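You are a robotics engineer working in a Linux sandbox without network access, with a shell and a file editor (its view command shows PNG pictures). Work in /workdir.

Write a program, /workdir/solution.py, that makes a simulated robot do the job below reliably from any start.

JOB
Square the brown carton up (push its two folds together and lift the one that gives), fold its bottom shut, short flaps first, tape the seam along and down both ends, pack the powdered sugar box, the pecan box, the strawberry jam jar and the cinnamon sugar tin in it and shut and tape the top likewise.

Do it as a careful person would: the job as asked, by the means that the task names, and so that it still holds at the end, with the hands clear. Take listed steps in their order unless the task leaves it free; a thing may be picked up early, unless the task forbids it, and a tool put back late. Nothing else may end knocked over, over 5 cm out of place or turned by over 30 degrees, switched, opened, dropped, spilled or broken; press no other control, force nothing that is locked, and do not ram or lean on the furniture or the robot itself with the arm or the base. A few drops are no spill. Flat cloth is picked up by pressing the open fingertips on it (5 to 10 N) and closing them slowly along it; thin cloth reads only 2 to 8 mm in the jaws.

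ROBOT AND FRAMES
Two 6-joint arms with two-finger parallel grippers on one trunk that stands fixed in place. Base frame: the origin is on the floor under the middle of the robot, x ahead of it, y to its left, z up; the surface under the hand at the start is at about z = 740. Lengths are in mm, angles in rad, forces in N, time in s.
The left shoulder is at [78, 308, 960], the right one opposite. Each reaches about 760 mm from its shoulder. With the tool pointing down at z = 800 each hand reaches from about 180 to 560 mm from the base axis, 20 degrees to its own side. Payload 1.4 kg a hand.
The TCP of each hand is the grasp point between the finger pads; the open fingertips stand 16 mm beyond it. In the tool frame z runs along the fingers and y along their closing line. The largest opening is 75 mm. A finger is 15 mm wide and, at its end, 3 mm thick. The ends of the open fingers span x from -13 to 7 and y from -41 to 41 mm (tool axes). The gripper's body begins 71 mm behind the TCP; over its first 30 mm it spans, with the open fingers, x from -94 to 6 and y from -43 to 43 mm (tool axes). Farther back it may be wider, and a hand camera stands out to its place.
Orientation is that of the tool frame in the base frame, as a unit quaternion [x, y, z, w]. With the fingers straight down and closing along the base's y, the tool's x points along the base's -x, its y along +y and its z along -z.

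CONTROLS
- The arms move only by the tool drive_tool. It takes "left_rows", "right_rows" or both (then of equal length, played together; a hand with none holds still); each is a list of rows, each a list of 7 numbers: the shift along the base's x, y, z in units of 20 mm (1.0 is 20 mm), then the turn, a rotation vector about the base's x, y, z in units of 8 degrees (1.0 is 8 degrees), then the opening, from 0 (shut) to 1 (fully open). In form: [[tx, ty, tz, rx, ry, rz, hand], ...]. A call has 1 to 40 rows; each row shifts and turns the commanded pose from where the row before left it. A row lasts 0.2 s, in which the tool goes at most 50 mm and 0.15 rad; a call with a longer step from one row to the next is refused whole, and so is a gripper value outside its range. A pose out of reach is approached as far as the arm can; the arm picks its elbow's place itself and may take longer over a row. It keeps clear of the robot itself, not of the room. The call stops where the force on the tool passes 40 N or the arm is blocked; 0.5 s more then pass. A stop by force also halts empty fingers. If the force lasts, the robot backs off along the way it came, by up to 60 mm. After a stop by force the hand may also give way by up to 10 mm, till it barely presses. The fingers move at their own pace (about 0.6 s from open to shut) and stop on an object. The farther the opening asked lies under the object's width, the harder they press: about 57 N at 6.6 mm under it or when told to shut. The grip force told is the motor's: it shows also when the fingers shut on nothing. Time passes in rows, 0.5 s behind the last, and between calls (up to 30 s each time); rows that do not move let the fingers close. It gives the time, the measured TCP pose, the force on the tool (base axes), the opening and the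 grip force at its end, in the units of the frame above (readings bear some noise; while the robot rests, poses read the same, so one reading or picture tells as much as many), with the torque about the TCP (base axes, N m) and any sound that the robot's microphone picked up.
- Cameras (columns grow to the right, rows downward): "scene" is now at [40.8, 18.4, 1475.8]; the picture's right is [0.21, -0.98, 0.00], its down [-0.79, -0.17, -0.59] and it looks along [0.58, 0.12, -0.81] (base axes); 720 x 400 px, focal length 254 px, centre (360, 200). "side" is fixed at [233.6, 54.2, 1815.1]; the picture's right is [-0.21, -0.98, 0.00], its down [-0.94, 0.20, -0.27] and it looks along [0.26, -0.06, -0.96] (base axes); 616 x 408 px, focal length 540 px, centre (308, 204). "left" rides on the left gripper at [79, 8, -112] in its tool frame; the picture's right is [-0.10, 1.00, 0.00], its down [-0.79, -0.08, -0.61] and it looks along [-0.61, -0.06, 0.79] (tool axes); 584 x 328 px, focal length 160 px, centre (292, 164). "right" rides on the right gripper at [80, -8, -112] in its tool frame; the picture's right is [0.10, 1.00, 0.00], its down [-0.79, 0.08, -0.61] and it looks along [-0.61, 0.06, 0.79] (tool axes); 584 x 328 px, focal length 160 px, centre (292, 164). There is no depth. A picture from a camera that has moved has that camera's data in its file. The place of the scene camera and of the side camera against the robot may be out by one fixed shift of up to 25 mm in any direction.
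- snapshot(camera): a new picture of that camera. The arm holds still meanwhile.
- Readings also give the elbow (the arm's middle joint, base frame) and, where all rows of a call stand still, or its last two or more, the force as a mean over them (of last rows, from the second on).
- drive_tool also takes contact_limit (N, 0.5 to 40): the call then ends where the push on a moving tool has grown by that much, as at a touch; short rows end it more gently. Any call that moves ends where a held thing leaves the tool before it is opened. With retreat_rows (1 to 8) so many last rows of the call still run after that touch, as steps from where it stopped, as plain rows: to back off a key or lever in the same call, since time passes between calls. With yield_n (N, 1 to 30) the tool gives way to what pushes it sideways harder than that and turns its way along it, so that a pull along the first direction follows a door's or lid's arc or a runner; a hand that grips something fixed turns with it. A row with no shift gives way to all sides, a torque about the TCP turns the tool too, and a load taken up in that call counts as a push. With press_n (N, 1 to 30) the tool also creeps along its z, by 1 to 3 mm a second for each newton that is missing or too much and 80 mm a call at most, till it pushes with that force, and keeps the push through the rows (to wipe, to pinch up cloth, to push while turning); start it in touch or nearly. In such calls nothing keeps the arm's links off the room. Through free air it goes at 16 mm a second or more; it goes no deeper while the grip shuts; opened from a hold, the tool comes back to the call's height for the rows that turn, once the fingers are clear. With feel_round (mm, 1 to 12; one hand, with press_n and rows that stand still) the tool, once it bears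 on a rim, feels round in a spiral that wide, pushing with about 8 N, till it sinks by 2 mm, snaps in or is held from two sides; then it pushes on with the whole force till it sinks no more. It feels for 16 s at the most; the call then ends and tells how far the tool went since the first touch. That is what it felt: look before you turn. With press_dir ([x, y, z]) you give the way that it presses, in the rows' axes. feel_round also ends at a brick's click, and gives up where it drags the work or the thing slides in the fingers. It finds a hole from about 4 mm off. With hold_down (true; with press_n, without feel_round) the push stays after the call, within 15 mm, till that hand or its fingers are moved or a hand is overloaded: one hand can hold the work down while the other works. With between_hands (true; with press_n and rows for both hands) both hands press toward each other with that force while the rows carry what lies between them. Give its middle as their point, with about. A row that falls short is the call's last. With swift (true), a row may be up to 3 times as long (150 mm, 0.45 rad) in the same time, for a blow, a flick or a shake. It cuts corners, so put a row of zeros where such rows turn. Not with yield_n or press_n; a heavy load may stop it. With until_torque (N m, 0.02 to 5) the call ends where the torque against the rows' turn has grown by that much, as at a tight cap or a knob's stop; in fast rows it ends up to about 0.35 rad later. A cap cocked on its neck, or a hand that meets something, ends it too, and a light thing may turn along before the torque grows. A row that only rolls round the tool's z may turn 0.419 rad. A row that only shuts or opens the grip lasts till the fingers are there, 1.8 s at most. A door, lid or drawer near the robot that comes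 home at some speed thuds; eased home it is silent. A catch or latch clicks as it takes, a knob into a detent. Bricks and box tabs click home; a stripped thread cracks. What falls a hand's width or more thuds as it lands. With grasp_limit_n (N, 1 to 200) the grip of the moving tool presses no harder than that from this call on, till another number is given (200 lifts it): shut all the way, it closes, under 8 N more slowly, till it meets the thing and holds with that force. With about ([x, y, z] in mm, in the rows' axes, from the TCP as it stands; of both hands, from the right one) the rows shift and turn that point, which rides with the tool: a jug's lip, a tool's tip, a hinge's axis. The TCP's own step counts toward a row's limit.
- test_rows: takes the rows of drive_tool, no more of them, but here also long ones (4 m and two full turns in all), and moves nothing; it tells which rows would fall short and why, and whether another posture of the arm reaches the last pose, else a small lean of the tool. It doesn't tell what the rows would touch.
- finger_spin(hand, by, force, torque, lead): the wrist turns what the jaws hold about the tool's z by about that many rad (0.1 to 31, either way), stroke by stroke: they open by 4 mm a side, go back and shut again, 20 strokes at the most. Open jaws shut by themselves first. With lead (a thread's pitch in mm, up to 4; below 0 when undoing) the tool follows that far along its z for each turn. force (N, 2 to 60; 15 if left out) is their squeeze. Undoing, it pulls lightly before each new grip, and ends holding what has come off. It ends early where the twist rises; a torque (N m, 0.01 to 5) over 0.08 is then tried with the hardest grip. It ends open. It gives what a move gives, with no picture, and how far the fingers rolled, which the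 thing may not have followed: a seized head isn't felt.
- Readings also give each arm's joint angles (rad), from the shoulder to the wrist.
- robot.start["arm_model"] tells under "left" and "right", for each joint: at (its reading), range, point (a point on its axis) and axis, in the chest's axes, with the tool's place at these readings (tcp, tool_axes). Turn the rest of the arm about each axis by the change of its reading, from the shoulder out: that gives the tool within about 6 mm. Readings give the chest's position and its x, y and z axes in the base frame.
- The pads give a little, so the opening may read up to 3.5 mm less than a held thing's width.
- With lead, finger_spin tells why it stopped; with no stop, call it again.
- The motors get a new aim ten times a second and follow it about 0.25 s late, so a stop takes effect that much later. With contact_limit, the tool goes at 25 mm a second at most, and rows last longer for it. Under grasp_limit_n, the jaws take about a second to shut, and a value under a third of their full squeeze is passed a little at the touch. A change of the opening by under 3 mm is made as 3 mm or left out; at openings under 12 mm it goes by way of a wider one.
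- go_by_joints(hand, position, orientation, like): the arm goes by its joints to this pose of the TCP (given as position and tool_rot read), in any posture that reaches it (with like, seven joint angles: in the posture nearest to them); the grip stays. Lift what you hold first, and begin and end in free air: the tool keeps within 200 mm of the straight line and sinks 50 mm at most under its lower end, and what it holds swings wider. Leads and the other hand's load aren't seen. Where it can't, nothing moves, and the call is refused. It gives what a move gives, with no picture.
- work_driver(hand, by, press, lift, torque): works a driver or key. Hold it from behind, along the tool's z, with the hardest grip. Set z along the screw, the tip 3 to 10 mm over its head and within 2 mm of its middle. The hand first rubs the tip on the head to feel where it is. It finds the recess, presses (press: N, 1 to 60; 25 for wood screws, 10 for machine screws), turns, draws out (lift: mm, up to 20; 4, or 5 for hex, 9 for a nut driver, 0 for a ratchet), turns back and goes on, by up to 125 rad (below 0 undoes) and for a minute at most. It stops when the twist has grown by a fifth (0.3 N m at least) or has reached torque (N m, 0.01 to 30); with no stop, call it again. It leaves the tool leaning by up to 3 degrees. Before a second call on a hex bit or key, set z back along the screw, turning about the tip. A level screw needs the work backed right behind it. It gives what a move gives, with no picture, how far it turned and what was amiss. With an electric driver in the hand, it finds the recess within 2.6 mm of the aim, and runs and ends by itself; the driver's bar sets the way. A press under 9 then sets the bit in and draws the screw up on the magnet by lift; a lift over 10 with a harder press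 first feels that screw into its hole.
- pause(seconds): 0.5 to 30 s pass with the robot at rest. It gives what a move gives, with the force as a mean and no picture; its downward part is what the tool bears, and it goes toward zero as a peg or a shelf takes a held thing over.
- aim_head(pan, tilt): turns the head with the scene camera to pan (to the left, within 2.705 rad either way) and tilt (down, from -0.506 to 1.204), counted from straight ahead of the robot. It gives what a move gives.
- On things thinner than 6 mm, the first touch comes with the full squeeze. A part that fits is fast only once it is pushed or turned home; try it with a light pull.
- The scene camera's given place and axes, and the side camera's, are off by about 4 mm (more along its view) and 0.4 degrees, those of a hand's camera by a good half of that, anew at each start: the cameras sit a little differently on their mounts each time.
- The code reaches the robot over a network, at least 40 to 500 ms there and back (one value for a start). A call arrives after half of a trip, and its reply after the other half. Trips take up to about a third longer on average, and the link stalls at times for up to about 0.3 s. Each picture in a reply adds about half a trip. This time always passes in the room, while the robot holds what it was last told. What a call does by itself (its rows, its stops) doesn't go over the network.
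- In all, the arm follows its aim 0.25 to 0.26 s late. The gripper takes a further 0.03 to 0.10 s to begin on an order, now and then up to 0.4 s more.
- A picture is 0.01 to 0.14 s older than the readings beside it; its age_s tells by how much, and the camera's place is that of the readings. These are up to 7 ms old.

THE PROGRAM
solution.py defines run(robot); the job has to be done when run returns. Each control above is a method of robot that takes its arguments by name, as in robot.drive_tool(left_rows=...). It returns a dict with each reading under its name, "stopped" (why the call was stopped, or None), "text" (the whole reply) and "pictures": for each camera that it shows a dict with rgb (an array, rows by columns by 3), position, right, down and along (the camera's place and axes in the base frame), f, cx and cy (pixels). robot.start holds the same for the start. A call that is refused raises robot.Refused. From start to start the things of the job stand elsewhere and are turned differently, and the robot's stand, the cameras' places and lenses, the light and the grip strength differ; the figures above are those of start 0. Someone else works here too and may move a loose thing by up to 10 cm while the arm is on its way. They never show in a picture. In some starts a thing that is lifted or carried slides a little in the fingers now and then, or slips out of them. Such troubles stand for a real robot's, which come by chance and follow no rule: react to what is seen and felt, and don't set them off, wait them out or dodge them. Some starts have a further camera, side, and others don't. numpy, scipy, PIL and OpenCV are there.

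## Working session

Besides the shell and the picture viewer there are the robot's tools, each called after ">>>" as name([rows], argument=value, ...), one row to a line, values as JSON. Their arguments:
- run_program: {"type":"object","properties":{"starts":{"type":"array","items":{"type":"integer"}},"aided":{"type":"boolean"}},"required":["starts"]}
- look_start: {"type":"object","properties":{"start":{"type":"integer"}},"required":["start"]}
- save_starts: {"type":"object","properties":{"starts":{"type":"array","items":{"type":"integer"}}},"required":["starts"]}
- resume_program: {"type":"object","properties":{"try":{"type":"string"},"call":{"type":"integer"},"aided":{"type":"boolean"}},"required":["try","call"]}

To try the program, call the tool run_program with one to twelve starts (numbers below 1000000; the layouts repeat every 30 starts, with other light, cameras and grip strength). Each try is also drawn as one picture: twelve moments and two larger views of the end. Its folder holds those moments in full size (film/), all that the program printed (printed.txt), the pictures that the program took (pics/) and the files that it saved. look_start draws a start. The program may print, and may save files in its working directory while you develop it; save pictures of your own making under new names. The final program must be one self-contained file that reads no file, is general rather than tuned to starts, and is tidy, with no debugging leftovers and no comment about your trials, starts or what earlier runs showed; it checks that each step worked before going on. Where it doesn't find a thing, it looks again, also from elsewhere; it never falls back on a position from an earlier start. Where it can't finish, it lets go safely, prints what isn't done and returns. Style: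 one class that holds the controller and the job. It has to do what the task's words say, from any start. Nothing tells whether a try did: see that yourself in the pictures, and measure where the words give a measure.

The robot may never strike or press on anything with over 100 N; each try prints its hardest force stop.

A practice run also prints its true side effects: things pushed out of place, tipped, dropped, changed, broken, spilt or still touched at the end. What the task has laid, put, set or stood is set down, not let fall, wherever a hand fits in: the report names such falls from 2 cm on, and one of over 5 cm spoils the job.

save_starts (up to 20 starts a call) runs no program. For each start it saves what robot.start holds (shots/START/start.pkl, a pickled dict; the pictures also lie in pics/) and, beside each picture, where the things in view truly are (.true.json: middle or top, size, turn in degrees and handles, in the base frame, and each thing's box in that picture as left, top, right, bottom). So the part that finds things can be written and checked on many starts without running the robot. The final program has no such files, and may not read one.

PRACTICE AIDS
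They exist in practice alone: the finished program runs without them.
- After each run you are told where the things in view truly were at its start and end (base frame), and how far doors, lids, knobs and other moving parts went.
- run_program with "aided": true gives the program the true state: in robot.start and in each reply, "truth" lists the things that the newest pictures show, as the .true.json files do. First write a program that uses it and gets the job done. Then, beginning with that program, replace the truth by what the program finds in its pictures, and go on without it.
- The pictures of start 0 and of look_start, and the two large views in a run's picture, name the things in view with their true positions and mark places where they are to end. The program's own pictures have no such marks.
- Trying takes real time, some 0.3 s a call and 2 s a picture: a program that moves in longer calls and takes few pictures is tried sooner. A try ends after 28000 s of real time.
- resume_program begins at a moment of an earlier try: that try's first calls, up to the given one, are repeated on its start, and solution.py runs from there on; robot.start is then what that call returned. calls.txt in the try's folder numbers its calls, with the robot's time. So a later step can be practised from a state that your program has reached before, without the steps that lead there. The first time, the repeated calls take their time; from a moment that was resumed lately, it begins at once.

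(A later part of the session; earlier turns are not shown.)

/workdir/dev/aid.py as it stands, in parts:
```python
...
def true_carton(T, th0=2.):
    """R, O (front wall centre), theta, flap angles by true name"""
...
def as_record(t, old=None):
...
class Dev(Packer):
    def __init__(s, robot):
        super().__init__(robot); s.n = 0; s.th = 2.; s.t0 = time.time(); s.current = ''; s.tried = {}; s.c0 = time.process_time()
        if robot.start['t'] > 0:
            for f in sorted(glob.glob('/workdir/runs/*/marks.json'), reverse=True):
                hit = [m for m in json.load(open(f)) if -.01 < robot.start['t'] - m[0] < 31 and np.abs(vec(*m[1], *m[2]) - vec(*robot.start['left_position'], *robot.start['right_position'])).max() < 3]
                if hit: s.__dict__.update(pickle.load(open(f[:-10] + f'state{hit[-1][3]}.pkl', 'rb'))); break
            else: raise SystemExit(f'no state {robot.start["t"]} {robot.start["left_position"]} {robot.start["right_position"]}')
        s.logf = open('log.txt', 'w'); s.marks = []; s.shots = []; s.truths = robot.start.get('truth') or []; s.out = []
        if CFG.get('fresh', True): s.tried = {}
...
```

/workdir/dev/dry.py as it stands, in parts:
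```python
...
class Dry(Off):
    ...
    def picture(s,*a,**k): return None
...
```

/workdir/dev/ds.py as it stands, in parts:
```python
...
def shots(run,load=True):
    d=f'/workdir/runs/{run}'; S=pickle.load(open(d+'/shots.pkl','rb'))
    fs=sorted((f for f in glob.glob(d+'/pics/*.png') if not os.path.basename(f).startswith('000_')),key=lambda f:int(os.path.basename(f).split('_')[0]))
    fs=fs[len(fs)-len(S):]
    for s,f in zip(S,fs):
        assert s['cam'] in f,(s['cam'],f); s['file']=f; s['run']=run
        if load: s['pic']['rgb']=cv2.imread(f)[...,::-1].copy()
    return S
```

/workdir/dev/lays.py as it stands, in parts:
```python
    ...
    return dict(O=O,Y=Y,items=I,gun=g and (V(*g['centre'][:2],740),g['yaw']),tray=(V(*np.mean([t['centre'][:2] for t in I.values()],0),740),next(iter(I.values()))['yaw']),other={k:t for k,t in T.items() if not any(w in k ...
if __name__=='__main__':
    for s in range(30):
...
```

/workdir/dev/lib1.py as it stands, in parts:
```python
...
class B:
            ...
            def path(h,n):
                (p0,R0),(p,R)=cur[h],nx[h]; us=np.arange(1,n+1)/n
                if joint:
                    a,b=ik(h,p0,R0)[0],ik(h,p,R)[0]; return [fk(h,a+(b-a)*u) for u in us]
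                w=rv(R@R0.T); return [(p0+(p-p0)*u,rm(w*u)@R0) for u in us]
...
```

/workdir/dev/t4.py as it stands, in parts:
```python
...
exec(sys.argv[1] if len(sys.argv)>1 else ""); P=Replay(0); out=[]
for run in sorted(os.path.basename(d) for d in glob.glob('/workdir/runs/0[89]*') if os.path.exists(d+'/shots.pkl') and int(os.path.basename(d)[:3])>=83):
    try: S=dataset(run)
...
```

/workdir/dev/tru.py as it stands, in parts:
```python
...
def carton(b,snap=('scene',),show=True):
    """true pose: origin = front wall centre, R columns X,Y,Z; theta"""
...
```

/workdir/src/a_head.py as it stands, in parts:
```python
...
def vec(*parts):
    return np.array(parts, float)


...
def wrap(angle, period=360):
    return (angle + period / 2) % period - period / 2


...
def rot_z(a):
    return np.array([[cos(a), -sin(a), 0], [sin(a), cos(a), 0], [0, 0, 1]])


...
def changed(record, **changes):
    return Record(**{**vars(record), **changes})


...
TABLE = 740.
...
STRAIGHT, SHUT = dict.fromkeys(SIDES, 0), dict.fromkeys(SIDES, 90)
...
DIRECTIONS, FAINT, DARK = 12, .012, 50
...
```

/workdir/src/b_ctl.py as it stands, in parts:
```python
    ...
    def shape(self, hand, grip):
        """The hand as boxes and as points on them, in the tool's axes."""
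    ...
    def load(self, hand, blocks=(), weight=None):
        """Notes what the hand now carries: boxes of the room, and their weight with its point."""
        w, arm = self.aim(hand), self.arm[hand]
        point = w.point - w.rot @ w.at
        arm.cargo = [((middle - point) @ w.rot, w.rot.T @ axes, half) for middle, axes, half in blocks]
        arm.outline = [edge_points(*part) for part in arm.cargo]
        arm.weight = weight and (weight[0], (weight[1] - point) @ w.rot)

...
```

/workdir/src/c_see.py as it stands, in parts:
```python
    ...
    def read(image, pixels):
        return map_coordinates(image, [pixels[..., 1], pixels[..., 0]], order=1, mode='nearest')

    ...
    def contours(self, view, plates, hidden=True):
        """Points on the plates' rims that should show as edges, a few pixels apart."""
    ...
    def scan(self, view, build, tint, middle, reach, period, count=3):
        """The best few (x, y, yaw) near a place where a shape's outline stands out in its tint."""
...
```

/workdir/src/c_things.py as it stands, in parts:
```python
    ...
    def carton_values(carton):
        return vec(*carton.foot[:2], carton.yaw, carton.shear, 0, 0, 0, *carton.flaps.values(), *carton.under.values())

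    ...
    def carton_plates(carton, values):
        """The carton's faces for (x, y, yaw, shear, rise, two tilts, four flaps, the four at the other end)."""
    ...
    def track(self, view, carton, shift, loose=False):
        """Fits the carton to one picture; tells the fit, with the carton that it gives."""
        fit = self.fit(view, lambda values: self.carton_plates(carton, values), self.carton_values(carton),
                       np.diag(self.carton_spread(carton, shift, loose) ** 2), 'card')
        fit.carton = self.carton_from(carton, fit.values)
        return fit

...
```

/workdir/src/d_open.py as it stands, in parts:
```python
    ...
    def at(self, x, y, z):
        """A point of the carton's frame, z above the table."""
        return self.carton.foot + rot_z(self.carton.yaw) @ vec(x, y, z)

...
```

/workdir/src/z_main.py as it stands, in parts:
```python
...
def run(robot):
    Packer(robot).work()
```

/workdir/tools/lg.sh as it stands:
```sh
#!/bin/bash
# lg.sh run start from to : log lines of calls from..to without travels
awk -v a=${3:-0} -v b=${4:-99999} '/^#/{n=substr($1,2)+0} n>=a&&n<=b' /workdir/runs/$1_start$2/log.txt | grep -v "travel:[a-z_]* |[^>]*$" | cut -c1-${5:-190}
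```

View /workdir/view/a.png

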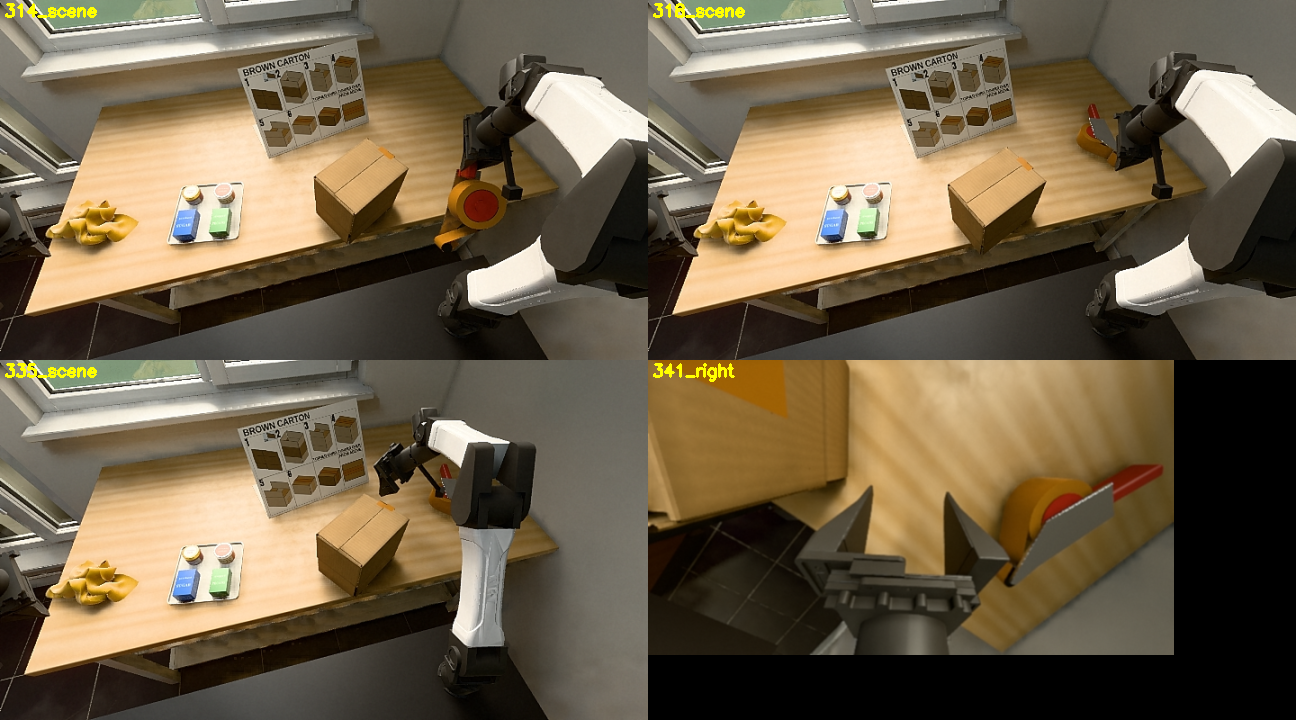

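```bash
cd /workdir; tools/lg.sh 092 46 146 262 170 | sed 's/| c /|/'; echo; tools/lg.sh 092 51 131 224 170 | sed 's/| c /|/' | grep -v "take_gun\|find r"
```

```text
#153 roll_long:5 l(-89,76,229) e(-1,3,-3) F(3,0,-1) w44 |427,-230,126 yaw -55 th 87 lB=84 rB=96
#154 pinch_flap:1 l(-89,76,228) e(-1,3,-4) F(1,0,0) w3 |427,-231,127 yaw -55 th 87 lB=84 rB=96
#155 roll_long:7 l(-89,28,196) e(-1,4,0) F(1,0,-5) w3 |427,-232,126 yaw -56 th 87 bB=73 lB=88 rB=89
  #156 look s56 err(1,-3,0,-3) r=96/89
#158 fold_longs:5 r(75,16,202) e(-2,-4,3) F(0,0,-4) w0 |427,-232,126 yaw -56 th 87 bB=75 lB=88 rB=89
#159 leave_long:1 l(-89,32,204) e(-1,8,3) F(4,0,-1) w16 |427,-232,126 yaw -56 th 87 bB=76 lB=88 rB=89
#160 leave_long:2 l(-144,25,198) e(-1,1,-3) F(3,1,-1) w16 |426,-229,126 yaw -56 th 87 bB=80 lB=89 rB=89
#161 fold_longs:7 r(73,15,185) e(-4,-5,0) F(0,1,-12) w0 |426,-229,126 yaw -56 th 87 bB=90 lB=90 rB=90
  #168 look s58 l75 l(-146,-74,226)d(-1,0,-3) err(2,-2,0,-1) l=82/90
#170 roll_long:5 l(-89,-75,230) e(-1,-3,-2) F(5,0,-1) w44 |427,-229,126 yaw -55 th 87 bB=90 lB=90 rB=90
#171 pinch_flap:1 l(-88,-69,230) e(0,3,-3) F(-1,0,1) w3 |427,-229,126 yaw -56 th 87 bB=90 lB=90 rB=90
#172 roll_long:7 l(-90,-25,195) e(-2,-1,-1) F(2,0,-4) w2 |430,-228,127 yaw -56 th 88 bB=90 fB=73 lB=90 rB=90
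#173 fold_longs:10 r(70,34,217) e(-7,8,-6) F(2,-3,1) w42 |425,-230,126 yaw -57 th 89 bB=84 fB=74 lB=89 rB=89
#174 fold_longs:11 r(72,34,209) e(-5,13,11) F(2,-3,-8) w41 |424,-231,126 yaw -57 th 89 bB=86 fB=76 lB=89 rB=90
#175 leave_long:1 l(-89,-28,200) e(-1,-4,-1) F(4,0,-2) w16 |423,-233,127 yaw -59 th 89 bB=86 fB=77 lB=90 rB=90
#176 leave_long:2 l(-143,-29,199) e(0,-4,-2) F(0,1,0) w16 |419,-238,127 yaw -61 th 89 bB=87 fB=75 lB=89 rB=90
#177 fold_longs:13 r(75,21,192) e(-2,0,8) F(0,1,-19) w41 |416,-239,126 yaw -61 th 89 bB=90 fB=79 lB=90 rB=90
#178 fold_longs:15 l(-60,2,204) e(0,2,-3) F(-1,0,1) w30 |416,-239,126 yaw -61 th 89 bB=90 fB=79 lB=90 rB=90
  #180 look s58 l60 l(-69,11,206)d(-3,0,2) err(4,-2,1,-1) n=88/79
#181 fold_longs:17 l(-54,-1,196) e(6,-1,11) F(-1,0,-1) w30 |416,-239,126 yaw -61 th 89 bB=90 fB=79 lB=91 rB=91 fT=8
#182 fold_longs:18 l(-63,-6,180) e(-3,-6,-5) F(0,1,-8) w30 r(74,39,202) e(-3,18,17) F(1,-2,-3) w42 |416,-239,126 yaw -61 th 89 bB=90 fB=90 lB=90 rB=90 fT=8
#183 fold_longs:19 r(124,0,239) e(-1,0,-1) F(0,-1,1) w42 |419,-237,126 yaw -61 th 89 bB=90 fB=90 lB=90 rB=90 fT=5
  #188 find r tape  0.79 (1,6,1,3)
#189 take_gun:5 r(274,-171,67) e(-2,0,-2) F(0,0,1) w75 |419,-237,126 yaw -61 th 89 bB=90 fB=90 lB=90 rB=90 fT=5
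  #192 find r tape  0.67 (1,5,1,4)
#193 take_gun:8 r(279,-170,26) e(-3,0,-3) F(0,-1,1) w75 |419,-237,126 yaw -61 th 89 bB=90 fB=90 lB=90 rB=90 fT=5
#194 take_gun:11 r(284,-169,27) e(1,1,-3) F(-1,-1,1) w22 |419,-237,126 yaw -61 th 89 bB=90 fB=90 lB=90 rB=90 fT=5
#195 take_gun:16 r(268,-171,-24) e(0,3,2) F(0,-1,1) w22 R(315,14,-23) |419,-237,126 yaw -61 th 89 bB=90 fB=90 lB=90 rB=90 fT=5
  #196 hold (-1,-3,-4) (0,2,-2)
  #198 hold (2,-3,-8) (0,-2,-1)
  #201 look s65 r(81,-10,44)d(-2,-6,10) R(86,-10,37) err(5,-2,0,-1) 
  #206 look s65 r(84,1,36)d(-4,-3,1) R(93,4,26) err(4,-2,0,-1) 
#208 roll_seam:4 r(87,4,16) e(2,5,5) F(0,-1,-6) w22 R(94,10,8) |420,-237,126 yaw -61 th 89 bB=90 fB=90 lB=90 rB=90 fT=4  >>heard: rip
  #209 look s62 r(83,5,20)d(-5,0,4) R(94,10,8) err(3,-2,0,0) 
#210 roll_seam:5 r(121,-15,-19) e(25,-15,-30) F(0,-2,1) w22 R(128,-9,-33) |420,-236,126 yaw -61 th 89 bB=90 fB=90 lB=90 rB=90 fT=3  >>heard: snap
  #211 look s59 r(114,-16,-19)d(-5,0,0) R(128,-9,-33) err(4,-2,0,-1) n=82/90
#212 roll_seam:6 r(95,-16,-17) e(37,-16,-28) F(-4,-1,0) w22 R(113,-12,-31) |420,-236,126 yaw -61 th 89 bB=90 fB=90 lB=90 rB=90 fT=3
  #213 look s60 r(96,-19,-15)d(0,-4,2) R(113,-12,-31) err(4,-2,0,-1) n=81/90
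#214 roll_seam:7 r(66,-11,-15) e(46,-11,-26) F(-4,-1,0) w22 R(114,-2,-31) |408,-210,126 yaw -62 th 89 bB=90 fB=90 lB=90 rB=90  >>heard: rip
#215 roll_seam:8 r(123,3,59) e(-2,3,-1) F(0,-1,1) w22 R(167,13,42) |408,-210,126 yaw -62 th 89 bB=90 fB=90 lB=90 rB=90  >>heard: snap
  #216 look s65 R(167,13,42) err(2,-2,0,0) n=82/90
   tape scene {} ...
  #218 hold (3,-3,-9) (0,-3,-1)
  #221 look s66 r(81,-7,45)d(-4,-8,8) R(81,-6,39) err(0,-2,0,1) n=82/90
  #223 look s66 r(82,0,41)d(-3,-2,4) R(85,2,31) err(1,-2,0,1) n=83/90
#225 roll_seam:4 r(91,4,17) e(6,4,6) F(0,1,-10) w22 R(92,11,9) |408,-210,126 yaw -62 th 89 bB=90 fB=90 lB=90 rB=90  >>heard: rip
  #226 look s67 r(86,4,21)d(-7,0,3) R(92,11,9) err(-1,-2,1,2) 
#227 roll_seam:5 r(120,-20,-19) e(24,-19,-30) F(0,-1,0) w22 R(125,-13,-32) |408,-210,126 yaw -62 th 89 bB=90 fB=90 lB=90 rB=90  >>heard: snap
  #228 look s64 r(116,-20,-17)d(-3,-1,1) R(125,-13,-32) err(-1,-2,0,2) n=82/90
#229 roll_seam:6 r(100,-26,-27) e(42,-26,-38) F(-4,0,0) w22 R(114,-19,-42) |408,-210,126 yaw -62 th 89 bB=90 fB=90 lB=90 rB=90
  #230 look s65 r(105,-29,-25)d(4,-3,2) R(114,-19,-42) err(-1,-2,0,2) n=80/90
#231 roll_seam:7 r(53,-27,-27) e(33,-27,-38) F(-4,-1,0) w22 R(116,-16,-43) |386,-163,126 yaw -64 th 89 bB=90 fB=90 lB=90 rB=90
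#232 roll_seam:8 r(125,3,58) e(0,3,-2) F(0,-1,0) w22 R(181,18,41) |386,-163,126 yaw -64 th 89 bB=90 fB=90 lB=90 rB=90
  #233 look s35 R(182,19,41) err(45,-2,0,-1) n=80/90
   tape scene {} .#.
  #235 hold (3,-2,-9) (0,-3,-1)
  #240 look s33 r(76,-9,45)d(-3,-7,10) R(126,-8,37) err(50,-2,0,-1) n=81/90
  #245 look s42 r(13,160,42)d(2,-5,2) R(-134,-5,33) err(-15,-28,89,-8) n=80/90
!! TROUBLE the carton is not where it was
#246 let_go:withdraw r(10,162,112) e(-4,2,0) F(1,0,0) w22 R(-137,-8,103) |386,-163,126 yaw -64 th 89 bB=90 fB=90 lB=90 rB=90
#247 let_go:withdraw l(35,4,249) e(1,-1,0) F(0,0,0) w30 R(-138,-8,103) |386,-162,126 yaw -65 th 89 bB=53 fB=53 lB=88 rB=88  >>heard: rip
  #250 look s34 R(-99,238,-60) err(-16,-30,89,-10) l=44/88 r=114/88 n=90/53 f=90/53
== fold the short bottom flaps 2 (call 250)
#252 set_gun:5 r(166,421,-156) e(-1,0,1) F(0,0,0) w22 R(-430,43,-145) |403,-158,126 yaw -57 th 89 fB=53 rB=88
#253 set_gun:7 r(163,425,-158) e(-3,3,9) F(0,0,-1) w22 R(-436,42,-143) |403,-158,126 yaw -57 th 89 fB=53 rB=88
#254 set_gun:10 r(164,425,26) e(-2,3,7) F(0,0,-1) w22 |403,-158,126 yaw -57 th 89 fB=53 rB=88
#255 set_gun:11 r(165,423,25) e(-1,1,5) F(0,0,0) w75 |403,-158,126 yaw -57 th 89 fB=53 rB=88
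#256 set_gun:12 r(171,411,130) e(0,1,0) F(0,0,0) w75 |403,-158,126 yaw -57 th 89 bB=53 fB=53 rB=88
#258 travel:take_ends l(-138,-30,65) e(-81,86,-101) F(5,-10,5) w0 r(174,462,172) e(25,477,-21) F(-415,191,-585) w75 |403,-159,126 yaw -57 th 89 bB=53 lB=88 rB=88  >>st
!! TROUBLE stopped in row 4 (left hand): the force on the tool passed its limit at 40 N 
#259 let_go:withdraw r(204,450,248) e(1,-3,-7) F(1,-1,2) w75 |403,-159,126 yaw -57 th 89 bB=53 lB=88 rB=88
#260 let_go:withdraw l(-151,-32,78) e(9,37,-61) F(-1,-18,11) w0 r(204,450,247) e(1,-3,-8) F(1,-1,2) w75 |403,-159,126 yaw -57 th 89 bB=53 fB=53 lB=88 rB=88  >>stopped 
  #263 look s27 err(-1,-34,88,-19) l=34/88 r=90/88 n=91/53 f=97/53
== fold the short bottom flaps 3 (call 263)

#134 take_ends:3 l(-130,1,149) e(-1,1,0) F(0,0,0) w0 r(129,-1,147) e(0,-1,-1) F(0,0,0) w74 |427,-229,126 yaw -54 th 87 lB=83 rB=99
  #139 look s63 l65 r57 l(-127,1,149)d(1,1,1) r(131,-5,144)d(2,-4,-3) err(4,-2,0,0) l=75/83 r=106/99
#141 take_ends:5 l(-104,-1,146) e(0,-1,-2) F(1,0,0) w0 r(108,-1,147) e(4,-1,-2) F(-1,1,-1) w74 |428,-231,126 yaw -54 th 87 lB=83 rB=98
#142 take_ends:6 l(-103,0,149) e(1,0,0) F(4,0,0) w0 r(100,-2,148) e(-3,-2,0) F(-4,1,-1) w74 |427,-233,127 yaw -53 th 87 lB=83 rB=98
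#143 centre_open:6 l(-103,-2,150) e(1,-2,1) F(7,1,-2) w0 r(102,1,148) e(-2,1,0) F(-4,0,0) w74 |435,-223,126 yaw -59 th 87 lB=83 rB=90
#144 leave_ends:1 l(-104,0,148) e(0,0,-1) F(2,1,-1) w0 r(107,0,151) e(3,1,2) F(-1,0,0) w74 |435,-223,126 yaw -59 th 87 lB=83 rB=90
#145 leave_ends:2 l(-137,-40,150) e(2,0,1) F(-1,0,1) w0 r(138,-41,149) e(-1,-1,0) F(0,0,0) w74 |435,-224,126 yaw -59 th 87 lB=83 rB=90
  #148 look s65 err(4,-1,0,-1) l=74/83
  #155 look s65 l60 l(-150,68,233)d(-3,-4,1) err(5,-1,0,-1) l=74/83
#157 roll_long:5 l(-89,74,232) e(0,2,0) F(3,0,-1) w44 |435,-223,126 yaw -59 th 87 lB=83 rB=90
#158 pinch_flap:1 l(-89,73,231) e(-1,1,-1) F(2,0,0) w3 |438,-221,127 yaw -59 th 87 lB=83 rB=90
#159 roll_long:7 l(-86,24,196) e(2,0,0) F(-2,-1,-4) w3 |440,-224,126 yaw -60 th 87 bB=73 lB=88 rB=90
  #160 look s56 err(7,0,0,-3) l=79/88
#162 fold_longs:5 r(77,16,203) e(0,-4,5) F(0,1,-6) w0 |440,-223,126 yaw -60 th 87 bB=76 lB=88 rB=89
#163 leave_long:1 l(-91,26,202) e(-3,1,1) F(5,1,-1) w16 |442,-223,127 yaw -60 th 88 bB=77 lB=88 rB=89 bT=3
#164 leave_long:2 l(-139,21,205) e(4,-3,4) F(1,1,0) w16 |437,-219,126 yaw -60 th 88 bB=84 lB=89 rB=90
#165 fold_longs:7 r(73,15,187) e(-4,-5,2) F(0,1,-13) w0 |438,-218,126 yaw -59 th 88 bB=90 lB=90 rB=90
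  #170 look s55 l76 l(-142,-71,232)d(0,-2,-1) err(6,-1,0,-1) 
#172 roll_long:5 l(-88,-73,232) e(0,-1,-1) F(-1,0,1) w44 |438,-218,126 yaw -59 th 88 bB=90 lB=90 rB=90
#173 pinch_flap:1 l(-88,-72,231) e(0,0,-2) F(-2,0,1) w3 |438,-218,126 yaw -59 th 88 bB=90 lB=90 rB=90
#174 roll_long:7 l(-88,-26,194) e(0,-2,-2) F(0,0,-4) w3 |439,-218,126 yaw -60 th 88 bB=90 fB=73 lB=90 rB=90
#175 fold_longs:10 r(70,32,215) e(-7,6,-8) F(2,-3,0) w42 |434,-220,126 yaw -61 th 88 bB=84 fB=74 lB=89 rB=89
#176 fold_longs:11 r(72,32,207) e(-5,11,9) F(2,-3,-8) w41 |433,-221,126 yaw -61 th 88 bB=86 fB=76 lB=89 rB=90
#177 leave_long:1 l(-87,-30,200) e(1,-6,-1) F(1,1,-1) w16 |433,-224,127 yaw -63 th 88 bB=87 fB=77 lB=89 rB=90
#178 leave_long:2 l(-141,-25,203) e(2,-1,2) F(-1,0,0) w16 |428,-229,128 yaw -63 th 88 bB=90 fB=79 lB=90 rB=90
#179 fold_longs:13 r(75,19,195) e(-2,-2,11) F(0,1,-19) w41 |425,-228,126 yaw -63 th 88 bB=90 fB=80 lB=90 rB=90
#180 fold_longs:15 l(-54,2,211) e(6,2,5) F(1,0,-2) w30 |425,-228,126 yaw -63 th 88 bB=90 fB=80 lB=90 rB=90
  #182 look s65 l58 l(-55,14,213)d(1,1,1) err(5,0,0,-1) l=83/90
#183 fold_longs:17 l(-53,0,196) e(7,0,12) F(2,0,-3) w30 |425,-228,126 yaw -63 th 88 bB=90 fB=80 lB=90 rB=90
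#184 fold_longs:18 l(-61,-5,181) e(-1,-5,-3) F(1,1,-10) w30 r(74,41,205) e(-3,21,21) F(1,-2,-4) w42 |424,-228,126 yaw -63 th 88 bB=90 fB=90 lB=90 rB=90 fT=7
#185 fold_longs:19 r(124,0,240) e(-1,0,0) F(0,0,0) w42 |428,-227,126 yaw -64 th 88 bB=90 fB=90 lB=90 rB=90 fT=4
  #194 hold (0,-3,0) (1,0,-3)
  #196 hold (-3,-4,0) (1,-2,-2)
  #201 look s61 r(80,-9,42)d(-6,-7,8) R(81,-4,37) err(5,1,0,-1) n=82/90
  #206 look s61 r(80,0,41)d(-5,-1,3) R(86,6,32) err(6,1,0,-1) n=83/90
#208 roll_seam:4 r(87,3,16) e(2,3,5) F(0,1,-8) w22 R(91,9,9) |428,-227,126 yaw -64 th 88 bB=90 fB=90 lB=90 rB=90 fT=3  >>heard: rip
  #209 look s61 r(82,3,20)d(-6,0,4) R(91,9,9) err(5,0,0,-1) 
#210 roll_seam:5 r(122,-21,-17) e(26,-21,-28) F(0,0,0) w22 R(132,-14,-31) |428,-227,126 yaw -64 th 88 bB=90 fB=90 lB=90 rB=90 fT=3  >>heard: snap
  #211 look s61 r(119,-20,-17)d(-2,1,0) R(132,-14,-31) err(6,1,0,-1) 
#212 roll_seam:6 r(97,-21,-18) e(39,-21,-29) F(-4,2,-3) w22 R(113,-16,-32) |428,-227,127 yaw -64 th 88 bB=90 fB=90 lB=90 rB=90 fT=3
  #213 look s62 r(101,-24,-18)d(4,-3,0) R(113,-16,-32) err(5,1,0,-1) 
#214 roll_seam:7 r(66,-17,-17) e(46,-17,-28) F(-4,0,0) w22 R(114,0,-33) |411,-197,126 yaw -67 th 88 bB=90 fB=90 lB=90 rB=90  >>heard: rip
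#215 roll_seam:8 r(123,1,62) e(-2,1,2) F(0,-1,0) w22 R(166,23,49) |411,-197,126 yaw -67 th 88 bB=90 fB=90 lB=90 rB=90  >>heard: snap
  #216 look s60 R(166,23,49) err(4,1,0,0) 
   tape scene {} ###
#217 let_go:shut_flaps l(-83,-9,243) e(2,-1,2) F(0,0,0) w30 R(169,23,49) |410,-195,126 yaw -68 th 88 bB=53 fB=53 lB=88 rB=88  >>heard: rip
  #218 look s62 R(169,23,49) err(5,1,0,0) n=56/53 f=55/53
!! TROUBLE the long flaps have sprung open
#219 let_go:withdraw r(145,2,103) e(-12,-8,-24) F(0,0,0) w22 R(159,13,91) |410,-195,126 yaw -68 th 88 bB=53 fB=53 lB=88 rB=88
#220 let_go:withdraw l(-130,-14,314) e(2,0,3) F(1,0,-1) w30 R(159,13,91) |410,-195,126 yaw -68 th 88 bB=53 fB=53 lB=88 rB=88
  #223 look s63 R(78,-242,-65) err(4,0,0,-1) l=81/88 r=95/88 n=57/53 f=54/53
== fold the long bottom flaps 1 (call 223)
```

```bash
cd /workdir; cat > tools/pn.py <<'E'
#!/usr/bin/env python3
"""pn.py cols scale x0,y0,x1,y1|- run_start#n ... : sheet of the pictures taken at these call numbers"""
import sys,pickle,glob,cv2,numpy as np
def files(run):
    d='/workdir/runs/'+run.replace('_','_start',1)
    S=pickle.load(open(d+'/shots.pkl','rb')); F=sorted((f for f in glob.glob(d+'/pics/*.png') if not f.split('/')[-1].startswith('000')),key=lambda f:int(f.split('/')[-1].split('_')[0]))
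    return S,F[-len(S):]
if __name__=='__main__':
    cols,sc=int(sys.argv[1]),float(sys.argv[2]); ims=[]
    for a in sys.argv[4:]:
        if '#' in a: run,a=a.split('#'); S,F=files(run)
        cam=a.lstrip('0123456789'); n=int(a[:len(a)-len(cam)])
        k=min((k for k in range(len(S)) if S[k]['cam'].startswith(cam)),key=lambda k:abs(S[k]['n']-n)); im=cv2.imread(F[k])
        if sys.argv[3]!='-' and S[k]['cam']=='scene': x0,y0,x1,y1=map(int,sys.argv[3].split(',')); im=cv2.resize(im[y0:y1,x0:x1],None,fx=sc,fy=sc,interpolation=cv2.INTER_CUBIC)
        else: f=sc if sys.argv[3]=='-' else .8; im=cv2.resize(im,None,fx=f,fy=f,interpolation=cv2.INTER_AREA)
        cv2.putText(im,f"{run}#{S[k]['n']}",(3,14),0,.5,(0,255,255),2); ims.append(im)
    h=max(i.shape[0] for i in ims); w=max(i.shape[1] for i in ims); o=np.zeros((h*-(-len(ims)//cols),w*cols,3),np.uint8)
    for k,i in enumerate(ims): o[k//cols*h:k//cols*h+i.shape[0],k%cols*w:k%cols*w+i.shape[1]]=i
    cv2.imwrite('/workdir/view/a.png',o)
E
tools/pn.py 3 1.8 260,80,500,290 092_51#216 218 092_33#211 260s 092_46#233 092_30#226
```

```text
(no output)
```

View /workdir/view/a.png

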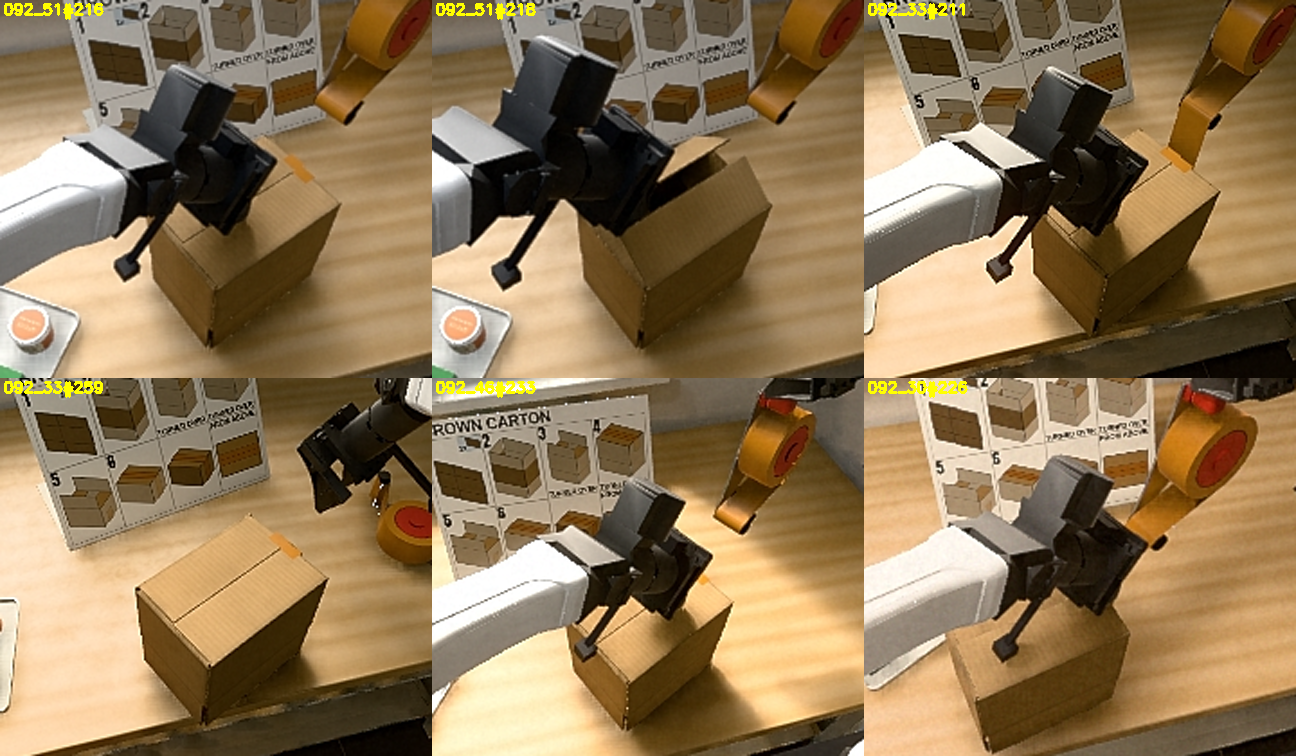

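```bash
cd /workdir; tools/lg.sh 092 51 224 325 170 | sed 's/| c /|/' | grep -v "take_gun\|find r\|set_gun\|lB=90 rB=90 fT=4$" | head -60; echo; tools/lg.sh 092 56 66 124 170 | sed 's/| c /|/'
```

```text
#234 take_ends:3 l(-130,-2,145) e(-1,-2,-3) F(2,1,-1) w0 r(131,0,149) e(2,0,1) F(-1,1,-1) w75 |411,-195,126 yaw -68 th 88 bB=53 fB=53 lB=88 rB=88
  #241 look s60 l59 r59 l(-131,3,146)d(0,5,2) r(133,-4,145)d(4,-3,-2) err(4,1,0,0) l=78/88
#243 take_ends:5 l(-106,1,147) e(-2,1,-2) F(1,0,0) w0 r(106,1,149) e(2,1,0) F(-1,1,-1) w75 |411,-196,126 yaw -67 th 88 bB=53 fB=53 lB=88 rB=88
#244 take_ends:6 l(-104,0,149) e(0,0,1) F(5,0,0) w0 r(103,-2,149) e(-1,-2,0) F(-5,1,-1) w74 |411,-197,127 yaw -68 th 88 bB=53 fB=53 lB=88 rB=88
#245 centre_open:6 l(-104,2,149) e(0,2,0) F(1,-1,3) w0 r(103,0,149) e(-1,0,0) F(-4,0,1) w74 |435,-223,127 yaw -61 th 88 bB=53 fB=53 lB=88 rB=88
#246 leave_ends:1 l(-105,2,146) e(-1,2,-3) F(-2,-1,2) w0 r(109,2,150) e(5,2,1) F(-1,0,0) w75 |436,-223,126 yaw -61 th 88 bB=53 fB=53 lB=88 rB=88
#247 leave_ends:2 l(-138,-37,149) e(1,3,1) F(-3,-1,3) w0 r(138,-40,149) e(-1,0,1) F(0,0,0) w75 |436,-223,126 yaw -61 th 88 bB=53 fB=53 lB=88 rB=88
  #250 look s60 err(6,0,0,0) l=81/88
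  #254 look s59 l66 l(-145,32,211)d(1,2,-1) err(5,0,0,0) r=96/88
#255 roll_long:5 l(-89,33,210) e(-1,2,-2) F(-3,-1,1) w44 |436,-224,126 yaw -61 th 88 bB=53 fB=53 lB=88 rB=88
#256 pinch_flap:1 l(-89,34,211) e(-1,2,-1) F(-2,-1,1) w3 |436,-224,127 yaw -61 th 88 bB=54 fB=53 lB=88 rB=88
#257 roll_long:7 l(-87,25,195) e(1,2,-1) F(-4,-1,-3) w3 |438,-225,126 yaw -61 th 88 bB=73 fB=53 lB=88 rB=89
  #258 look s58 err(5,-2,0,-2) 
#260 fold_longs:5 r(78,16,203) e(1,-4,4) F(0,1,-7) w0 |438,-225,126 yaw -61 th 88 bB=76 fB=53 lB=88 rB=89
#261 leave_long:1 l(-90,29,199) e(-2,5,-2) F(1,-1,0) w16 |438,-225,126 yaw -61 th 88 bB=78 fB=53 lB=89 rB=89
#262 leave_long:2 l(-140,24,204) e(3,0,3) F(-2,0,0) w16 |430,-217,127 yaw -59 th 87 bB=84 fB=53 lB=89 rB=90
#263 fold_longs:7 r(70,14,187) e(-7,-6,2) F(1,1,-13) w0 |431,-216,126 yaw -59 th 87 bB=90 fB=53 lB=90 rB=90
  #267 look s62 l65 l(-137,-31,211)d(-1,-3,1) err(5,0,0,0) 
  #272 look s64 l65 l(-148,-29,210)d(0,3,1) err(4,0,0,0) 
#273 roll_long:5 l(-89,-28,212) e(-1,3,1) F(3,-1,0) w44 |432,-216,126 yaw -59 th 87 bB=90 fB=53 lB=90 rB=90
#274 pinch_flap:1 l(-88,-30,214) e(0,1,3) F(2,0,-1) w3 |432,-216,127 yaw -59 th 87 bB=90 fB=56 lB=90 rB=90 bT=3
#275 roll_long:7 l(-89,-21,197) e(-1,3,1) F(2,-1,-4) w3 |432,-216,126 yaw -59 th 87 bB=90 fB=74 lB=90 rB=90 bT=3
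#276 fold_longs:10 r(71,30,216) e(-6,4,-8) F(1,-2,-1) w42 |427,-220,126 yaw -61 th 88 bB=83 fB=75 lB=89 rB=90
#277 fold_longs:11 r(74,29,207) e(-3,8,9) F(1,-2,-9) w42 |425,-221,126 yaw -61 th 87 bB=85 fB=77 lB=89 rB=90 fT=4
#278 leave_long:1 l(-88,-28,201) e(0,-4,0) F(3,0,-1) w16 |424,-223,126 yaw -62 th 88 bB=88 fB=79 lB=90 rB=90 fT=3
#279 leave_long:2 l(-140,-23,206) e(3,1,5) F(1,0,0) w16 |419,-227,127 yaw -62 th 88 bB=90 fB=81 lB=90 rB=90
#280 fold_longs:13 r(74,19,195) e(-3,-2,10) F(0,2,-21) w41 |418,-226,126 yaw -62 th 88 bB=90 fB=81 lB=90 rB=90
#281 fold_longs:15 l(-59,2,207) e(1,2,1) F(1,0,-1) w30 |418,-227,126 yaw -63 th 88 bB=90 fB=81 lB=90 rB=90
  #283 look s64 l64 l(-61,14,206)d(1,-1,-1) err(4,0,0,-1) 
#284 fold_longs:17 l(-54,2,195) e(6,2,10) F(2,0,-3) w30 |418,-227,126 yaw -63 th 88 bB=90 fB=81 lB=90 rB=90
#285 fold_longs:18 l(-62,-3,181) e(-2,-3,-4) F(2,0,-11) w30 r(73,41,205) e(-4,20,21) F(1,-2,-3) w42 |416,-227,126 yaw -63 th 88 bB=90 fB=90 lB=90 rB=90 fT=6
#286 fold_longs:19 r(126,0,240) e(1,0,0) F(0,0,0) w42 |419,-225,126 yaw -63 th 88 bB=90 fB=90 lB=90 rB=90 fT=3
  #295 hold (0,-3,-1) (1,1,-2)
  #297 hold (-2,-5,-2) (1,-1,-2)
  #302 look s62 r(77,-6,46)d(-6,-6,7) R(78,-3,42) err(7,0,0,-1) n=81/90
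  #305 look s62 r(79,-3,40)d(-6,-1,4) R(86,2,32) err(6,0,0,-1) n=82/90
#307 roll_seam:4 r(88,4,16) e(3,4,5) F(0,0,-7) w22 R(91,11,9) |419,-225,126 yaw -63 th 88 bB=90 fB=90 lB=90 rB=90 fT=3  >>heard: rip
  #308 look s62 r(82,4,20)d(-6,1,3) R(91,11,9) err(5,0,0,0) n=82/90
#309 roll_seam:5 r(120,-19,-18) e(24,-19,-29) F(0,-1,1) w22 R(129,-13,-31) |419,-225,126 yaw -63 th 88 bB=90 fB=90 lB=90 rB=90 fT=3  >>heard: snap
  #310 look s62 r(119,-19,-19)d(0,0,0) R(129,-13,-31) err(6,0,0,-1) n=81/90
#311 roll_seam:6 r(94,-21,-17) e(36,-21,-28) F(-4,2,-3) w22 R(115,-11,-30) |415,-224,126 yaw -65 th 88 bB=90 fB=90 lB=90 rB=90  >>heard: rip
  #312 look s61 r(102,-18,-16)d(4,-3,0) R(115,-11,-30) err(6,0,0,-1) 
#313 roll_seam:7 r(53,-20,-17) e(33,-20,-28) F(-4,1,-2) w22 R(114,-7,-31) |394,-181,126 yaw -67 th 88 bB=90 fB=90 lB=90 rB=90
#314 roll_seam:8 r(124,1,63) e(-1,1,3) F(0,0,0) w22 R(180,19,51) |394,-181,126 yaw -67 th 88 bB=90 fB=90 lB=90 rB=90  >>heard: snap
  #315 look s37 R(-180,-19,51) err(-15,-24,85,-5) 
   tape scene {} ...
#316 travel:bring_gun |389,-184,126 yaw -66 th 88 bB=90 fB=53 lB=90 rB=90  >>the left forearm leant on something, up to 13 N  >>heard: rip
#317 travel:bring_gun |389,-184,126 yaw -66 th 88 bB=90 fB=53 lB=90 rB=90  >>right hand out of reach, approached as far as the arm can: row 3 (row 3: the arm would mee
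!! TROUBLE a pose is out of reach
#318 let_go:withdraw r(-150,-233,299) e(-64,-73,-3) F(26,12,12) w22 R(294,-142,331) |388,-185,126 yaw -66 th 88 bB=90 fB=53 lB=90 rB=90 fT=5  >>the left forearm leant 
#319 let_go:withdraw l(14,-20,235) e(4,2,-13) F(0,-2,2) w30 R(298,-152,373) |386,-182,126 yaw -65 th 88 bB=53 fB=52 lB=89 rB=89  >>the left forearm leant on something,
#320 travel:park |386,-182,126 yaw -65 th 88 bB=53 fB=52 lB=89 rB=89  >>right hand out of reach, approached as far as the arm can: row 12 (row 12: joint 4 at its end (
  #323 look s25 R(-60,252,17) err(-20,-28,89,-7) l=41/89 r=93/89 n=81/53 f=89/52
== fold the short bottom flaps 2 (call 323)

#73 skim:2 l(-122,-3,0) e(-2,-2,3) F(1,1,-2) w0 r(263,0,9) e(2,0,3) F(0,0,-3) w11 |398,-324,6 yaw -101 th 2 
#74 skim:4 l(-108,1,1) e(-8,1,1) F(2,0,-5) w0 r(244,1,9) e(8,1,0) F(-2,1,-7) w11 |398,-324,6 yaw -101 th 2 
#75 carry:2 l(-104,0,3) e(-4,0,3) F(8,1,-6) w0 r(239,0,10) e(-1,0,1) F(-10,0,-2) w10 |398,-324,6 yaw -101 th 2 
#76 carry:2 l(-102,1,6) e(-2,1,6) F(14,1,-6) w0 r(234,-1,30) e(-3,-1,2) F(-17,0,-2) w10 |398,-323,16 yaw -101 th 10 
#77 carry:2 l(-106,1,1) e(-6,1,1) F(8,1,-6) w0 r(190,-3,109) e(-7,-3,6) F(-8,1,-4) w11 |401,-301,55 yaw -102 th 48 
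#78 carry:2 l(-108,1,-1) e(-8,1,-1) F(5,0,-6) w0 r(80,0,144) e(-14,0,0) F(-1,-1,-10) w11 |413,-248,75 yaw -102 th 97 
#79 bend_over:4 l(-251,-1,150) e(-1,-1,0) F(1,1,-1) w0 |412,-247,73 yaw -102 th 97 
#80 bend_over:6 r(-9,1,104) e(1,1,4) F(-2,0,-13) w11 |421,-207,53 yaw -102 th 135 
#81 bend_over:8 r(60,2,145) e(-8,2,3) F(0,0,-4) w11 |406,-238,72 yaw -95 th 105 
#82 let_go:bend_over r(70,2,197) e(-4,1,2) F(1,0,-1) w11 |402,-243,97 yaw -94 th 83 up[24,0,97] 
  #85 look s64 err(7,6,0,1) 
== stand the carton up 0 (call 85)
   choose_pinch -24 (22, -35, 14)
  #90 look s61 l69 l(-79,-138,171)d(0,6,1) err(7,5,0,1) 
#92 stand_up:9 l(-43,-127,160) e(-40,-14,14) F(38,22,-11) w60 |399,-265,71 yaw -93 th 76   >>left hand out of reach, approached as far as the arm can: row 6 (row 6: th
!! TROUBLE a pose is out of reach
#93 let_go:withdraw l(-97,-149,195) e(4,1,-7) F(-5,-3,1) w60 |399,-265,71 yaw -93 th 76 
  #95 look s63 err(6,6,0,1) 
== stand the carton up 1 (call 95)
   choose_pinch -24 (22, -35, 14)
  #103 look s61 l73 l(-80,-141,170)d(-1,1,0) err(7,6,0,1) 
#104 stand_up:9 l(0,-112,141) e(3,1,-5) F(-4,-2,2) w60 |399,-265,71 yaw -93 th 76 
#105 pinch_flap:1 l(9,-107,161) e(12,6,15) F(-8,-5,0) w2 |401,-264,83 yaw -94 th 75 up[-15,-1,99] bB=-4
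#106 stand_up:17 l(-95,70,252) e(3,-2,-13) F(-4,-3,3) w2 |414,-209,140 yaw -61 th 75 
#107 stand_up:18 l(-94,70,239) e(4,-2,-6) F(-3,-2,2) w2 |414,-211,128 yaw -61 th 75 
  #108 look s62 err(10,6,0,-1) 
#109 stand_up:27 l(-8,78,239) e(4,-5,-6) F(-3,0,2) w2 |424,-220,128 yaw -61 th 75 
  #110 look s64 err(10,5,0,-1) 
#112 pull_square:9 r(71,-40,273) e(0,-2,-1) F(0,0,1) w0 |429,-232,128 yaw -61 th 85 
#113 pull_square:9 r(70,-40,280) e(0,-2,0) F(0,0,1) w0 |429,-232,128 yaw -61 th 85 
  #115 look s63 err(9,4,0,-1) 
#117 pull_square:9 r(69,-41,278) e(-1,-3,-2) F(0,0,2) w0 |429,-232,128 yaw -61 th 85 
  #119 look s64 err(11,6,0,-1) 
#120 stand_up:34 l(-33,77,240) e(5,-2,-5) F(-2,0,0) w50 |429,-233,126 yaw -61 th 85 
#121 stand_up:35 l(-83,75,302) e(6,-5,-3) F(-6,0,2) w50 |430,-233,126 yaw -61 th 85 
  #123 look s63 err(9,4,0,-1) 
== fold the short bottom flaps 0 (call 123)
  #128 look s61 r60 r(-114,-32,272)d(5,-2,-1) err(8,3,0,-1) 
```

```bash
cd /workdir; cat > dev/rep.py <<'E'
"""replay of pictures from runs >= 092: Rep(run).at(k) restores the program's state before picture k"""
import sys,glob,json,pickle,time
sys.path.insert(0,'/workdir/tools'); from pn import files
exec(''.join(open(f).read() for f in sorted(glob.glob('/workdir/src/*.py'))))
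exec(open('/workdir/dev/aid.py').read().split('class Dev')[0])
def I(v): return '(' + ','.join(str(int(round(x))) for x in v) + ')'
class Rep(Packer):
    def __init__(s,run):
        s.S,s.F=files(run)
        class R: start=s.S[0]['reply']; Refused=KeyError
        super().__init__(R); s.run=run
    def index(s,n,cam='s'): return min((k for k in range(len(s.S)) if s.S[k]['cam'].startswith(cam)),key=lambda k:abs(s.S[k]['n']-n))
    def goto(s,k):
        s.k=k; s.__dict__.update(pickle.loads(s.S[k]['state'])); s.reply=s.S[k]['reply']; s.sh=s.S[k]; return s
    def call(s,control,**kw):
        k=next(k for k in range(s.k,len(s.S)) if s.S[k]['cam']==kw['camera']); sh=s.S[k]
        return {'pictures':{sh['cam']:{**sh['pic'],'rgb':cv2.imread(s.F[k])[...,::-1]}}}
    def true(s):
        t=true_carton(s.sh['truth'],88); return t and as_record(t,s.carton)
    def err(s,c=None):
        c=c or s.carton; r=s.true(); return vec(*(rot_z(c.yaw).T@(c.foot-r.foot))[:2],wrap(c.yaw-r.yaw,180),c.shear-r.shear)
    def draw(s,view,plates,im=None,col=(0,255,0),sc=2):
        if im is None: im=cv2.resize(np.uint8(np.clip(np.exp(view.light)-DARK,0,255))[...,::-1],None,fx=sc,fy=sc)
        for p in s.contours(view,plates).pixels: cv2.circle(im,tuple(np.int32((p+.5)*sc)),1,col,-1)
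        return im
E
cat > /tmp/a.py <<'E'
exec(open('/workdir/dev/rep.py').read())
for run,n in (('092_33',259),('092_46',233),('092_51',315),('092_30',226),('092_51',323)):
    P=Rep(run); P.goto(P.index(n)); v=P.picture('scene'); c=P.carton; r=P.true(); print(run,n,I(P.err()),c.flaps,c.taped)
    t=P.track(v,changed(c,foot=r.foot,yaw=r.yaw),8); print('  true',t.points,round(t.share,2),round(t.score))
    for sh in (8,20,35): t0=time.time(); t=P.track(v,c,sh); print('  track',sh,t.points,round(t.share,2),round(t.score),I(P.err(t.carton)),round(time.time()-t0,2))
    rest=P.carton_values(c)[3:]
    for pl in P.scan(v,lambda w:P.carton_plates(c,vec(*w,*rest)),'card',c.foot,120,180,5): print('  scan',I(P.err(changed(c,foot=vec(*pl.values[:2],TABLE),yaw=pl.values[2]))),round(pl.score,2))
E
python3 /tmp/a.py
```

```text
092_33 259 (61,-12,-2,-2) {'left': np.float64(90.09266402069562), 'right': np.float64(89.83504673592314), 'near': np.float64(88.08415946276875), 'far': np.float64(90.52702613221945)} True
  true 184 0.61 28
  track 8 176 0.28 -33 (65,0,0,-3) 0.04
  track 20 184 0.61 24 (5,0,0,-1) 0.07
  track 35 184 0.61 27 (5,0,0,-1) 0.05
  scan (-17,-12,-14,-2) 0.56
  scan (10,-12,-69,-2) 0.51
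  scan (-60,-34,23,-2) 0.49
  scan (85,-54,74,-2) 0.44
  scan (-11,-18,-37,-2) 0.44
092_46 233 (50,-5,3,2) {'left': np.float64(90.41647400686782), 'right': np.float64(95.23842762769716), 'near': np.float64(80.22393995598291), 'far': np.float64(93.798106109932)} False
  true 101 0.62 17
  track 8 96 0.32 -16 (45,-2,0,-1) 0.04
  track 20 98 0.62 13 (1,-2,1,0) 0.06
  track 35 101 0.62 16 (1,-2,1,0) 0.04
  scan (12,-18,84,2) 0.77
  scan (8,-33,-62,2) 0.72
  scan (-21,6,45,2) 0.68
  scan (-1,-23,16,2) 0.66
  scan (54,-27,79,2) 0.66
092_51 315 (54,1,2,-1) {'left': np.float64(89.83253393945479), 'right': np.float64(94.03537092272647), 'near': np.float64(83.63449267305919), 'far': np.float64(91.57209822723638)} False
  true 133 0.58 15
  track 8 140 0.26 -30 (63,1,1,2) 0.04
  track 20 132 0.58 12 (3,1,0,1) 0.07
  track 35 132 0.58 14 (3,1,0,1) 0.04
  scan (1,-9,-5,-1) 0.75
  scan (-12,58,62,-1) 0.74
  scan (-19,-43,85,-1) 0.72
  scan (-29,-35,22,-1) 0.67
  scan (-20,-1,89,-1) 0.66
092_30 226 (47,-9,8,0) {'left': np.float64(91.0888602578579), 'right': np.float64(95.99047948182407), 'near': np.float64(87.33702056333055), 'far': np.float64(84.4928082784438)} False
  true 96 0.65 19
  track 8 107 0.3 -18 (47,2,2,1) 0.04
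  track 20 99 0.66 17 (-1,3,0,1) 0.07
  track 35 99 0.66 19 (-1,2,0,1) 0.04
  scan (3,-11,-16,0) 0.73
  scan (82,-42,60,0) 0.66
  scan (-10,10,-66,0) 0.66
  scan (38,-45,65,0) 0.66
  scan (6,26,-3,0) 0.64
092_51 323 (-23,-23,83,-5) {'left': np.float64(89.83253393945479), 'right': np.float64(92.89082088923985), 'near': np.float64(84.64204756935764), 'far': np.float64(90.81017478287781)} False
  true 211 0.53 13
  track 8 195 0.25 -41 (-19,-26,88,-6) 0.04
  track 20 185 0.25 -39 (-20,-27,88,-6) 0.06
  track 35 180 0.25 -37 (-19,-27,88,-6) 0.04
  scan (7,-25,1,-5) 0.79
  scan (-30,-22,-3,-5) 0.71
  scan (-24,-12,87,-5) 0.67
  scan (6,-6,-38,-5) 0.62
  scan (40,-26,74,-5) 0.59
```

```bash
cd /workdir; cat > dev/u1.py <<'E'
exec(open('/workdir/dev/rep.py').read())
rng=np.random.default_rng(1); import collections
res=collections.Counter(); T=0
def find2(P,view,shape,middle,reach,step=80,sh=40):
    fits=[P.track(view,changed(shape,foot=middle+vec(x,y,0),yaw=shape.yaw+t),sh) for x,y,t in product(*[np.arange(-reach,reach+1,step)]*2,(0,45,90,135))]
    fits=sorted(fits,key=lambda f:-f.share*f.points+.45*f.points)[:3]
    return max((P.track(view,changed(shape,foot=f.carton.foot,yaw=f.carton.yaw),8) for f in fits),key=lambda f:f.score)
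for run in sys.argv[1:]:
    P=Rep(run); ks=[k for k,s in enumerate(P.S) if s['cam']=='scene']
    for k in ks[1::7]:
        P.goto(k); 
        if not P.carton or not P.true(): continue
        r=P.true(); c=changed(P.carton,foot=r.foot,yaw=r.yaw,shear=r.shear,flaps=r.flaps or STRAIGHT)
        if r.hinge!=c.hinge: continue
        v=P.picture('scene'); t=P.track(v,c,8)
        if t.share<.5: res['lowtrue']+=1; print('low',run,P.sh['n'],round(t.share,2),t.points); continue
        c=changed(c,foot=r.foot+vec(*rng.uniform(-110,110,2),0),yaw=r.yaw+rng.uniform(-90,90))
        t0=time.time(); f=find2(P,v,c,c.foot,80); T+=time.time()-t0
        ok=np.linalg.norm(f.carton.foot-t.carton.foot)<12 or (not c.hinge and abs(wrap(f.carton.yaw-t.carton.yaw))>150 and f.share>.5)
        res[('stand' if c.hinge else 'flat' if c.shear<10 else 'lying',bool(ok))]+=1
        if not ok: print(run,P.sh['n'],P.sh['who'],round(t.share,2),round(t.score),round(f.share,2),round(f.score),I(P.err(f.carton)))
print(res,T/sum(res.values()))
E
(python3 dev/u1.py 092_30 092_33 092_39 & python3 dev/u1.py 092_46 092_51 092_56; wait)
```

```text
Counter({('stand', True): 13, ('flat', True): 3, ('lying', True): 2}) 4.035846379068163
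092_46 233 shut_flaps:8 0.64 18 0.54 5 (28,31,89,4)
092_56 267 roll_seam:5 0.62 18 0.53 7 (179,66,-22,2)
low 092_56 314 0.23 259
Counter({('stand', True): 18, ('flat', True): 5, ('stand', False): 2, ('lying', True): 1, 'lowtrue': 1}) 3.12447370423211
```

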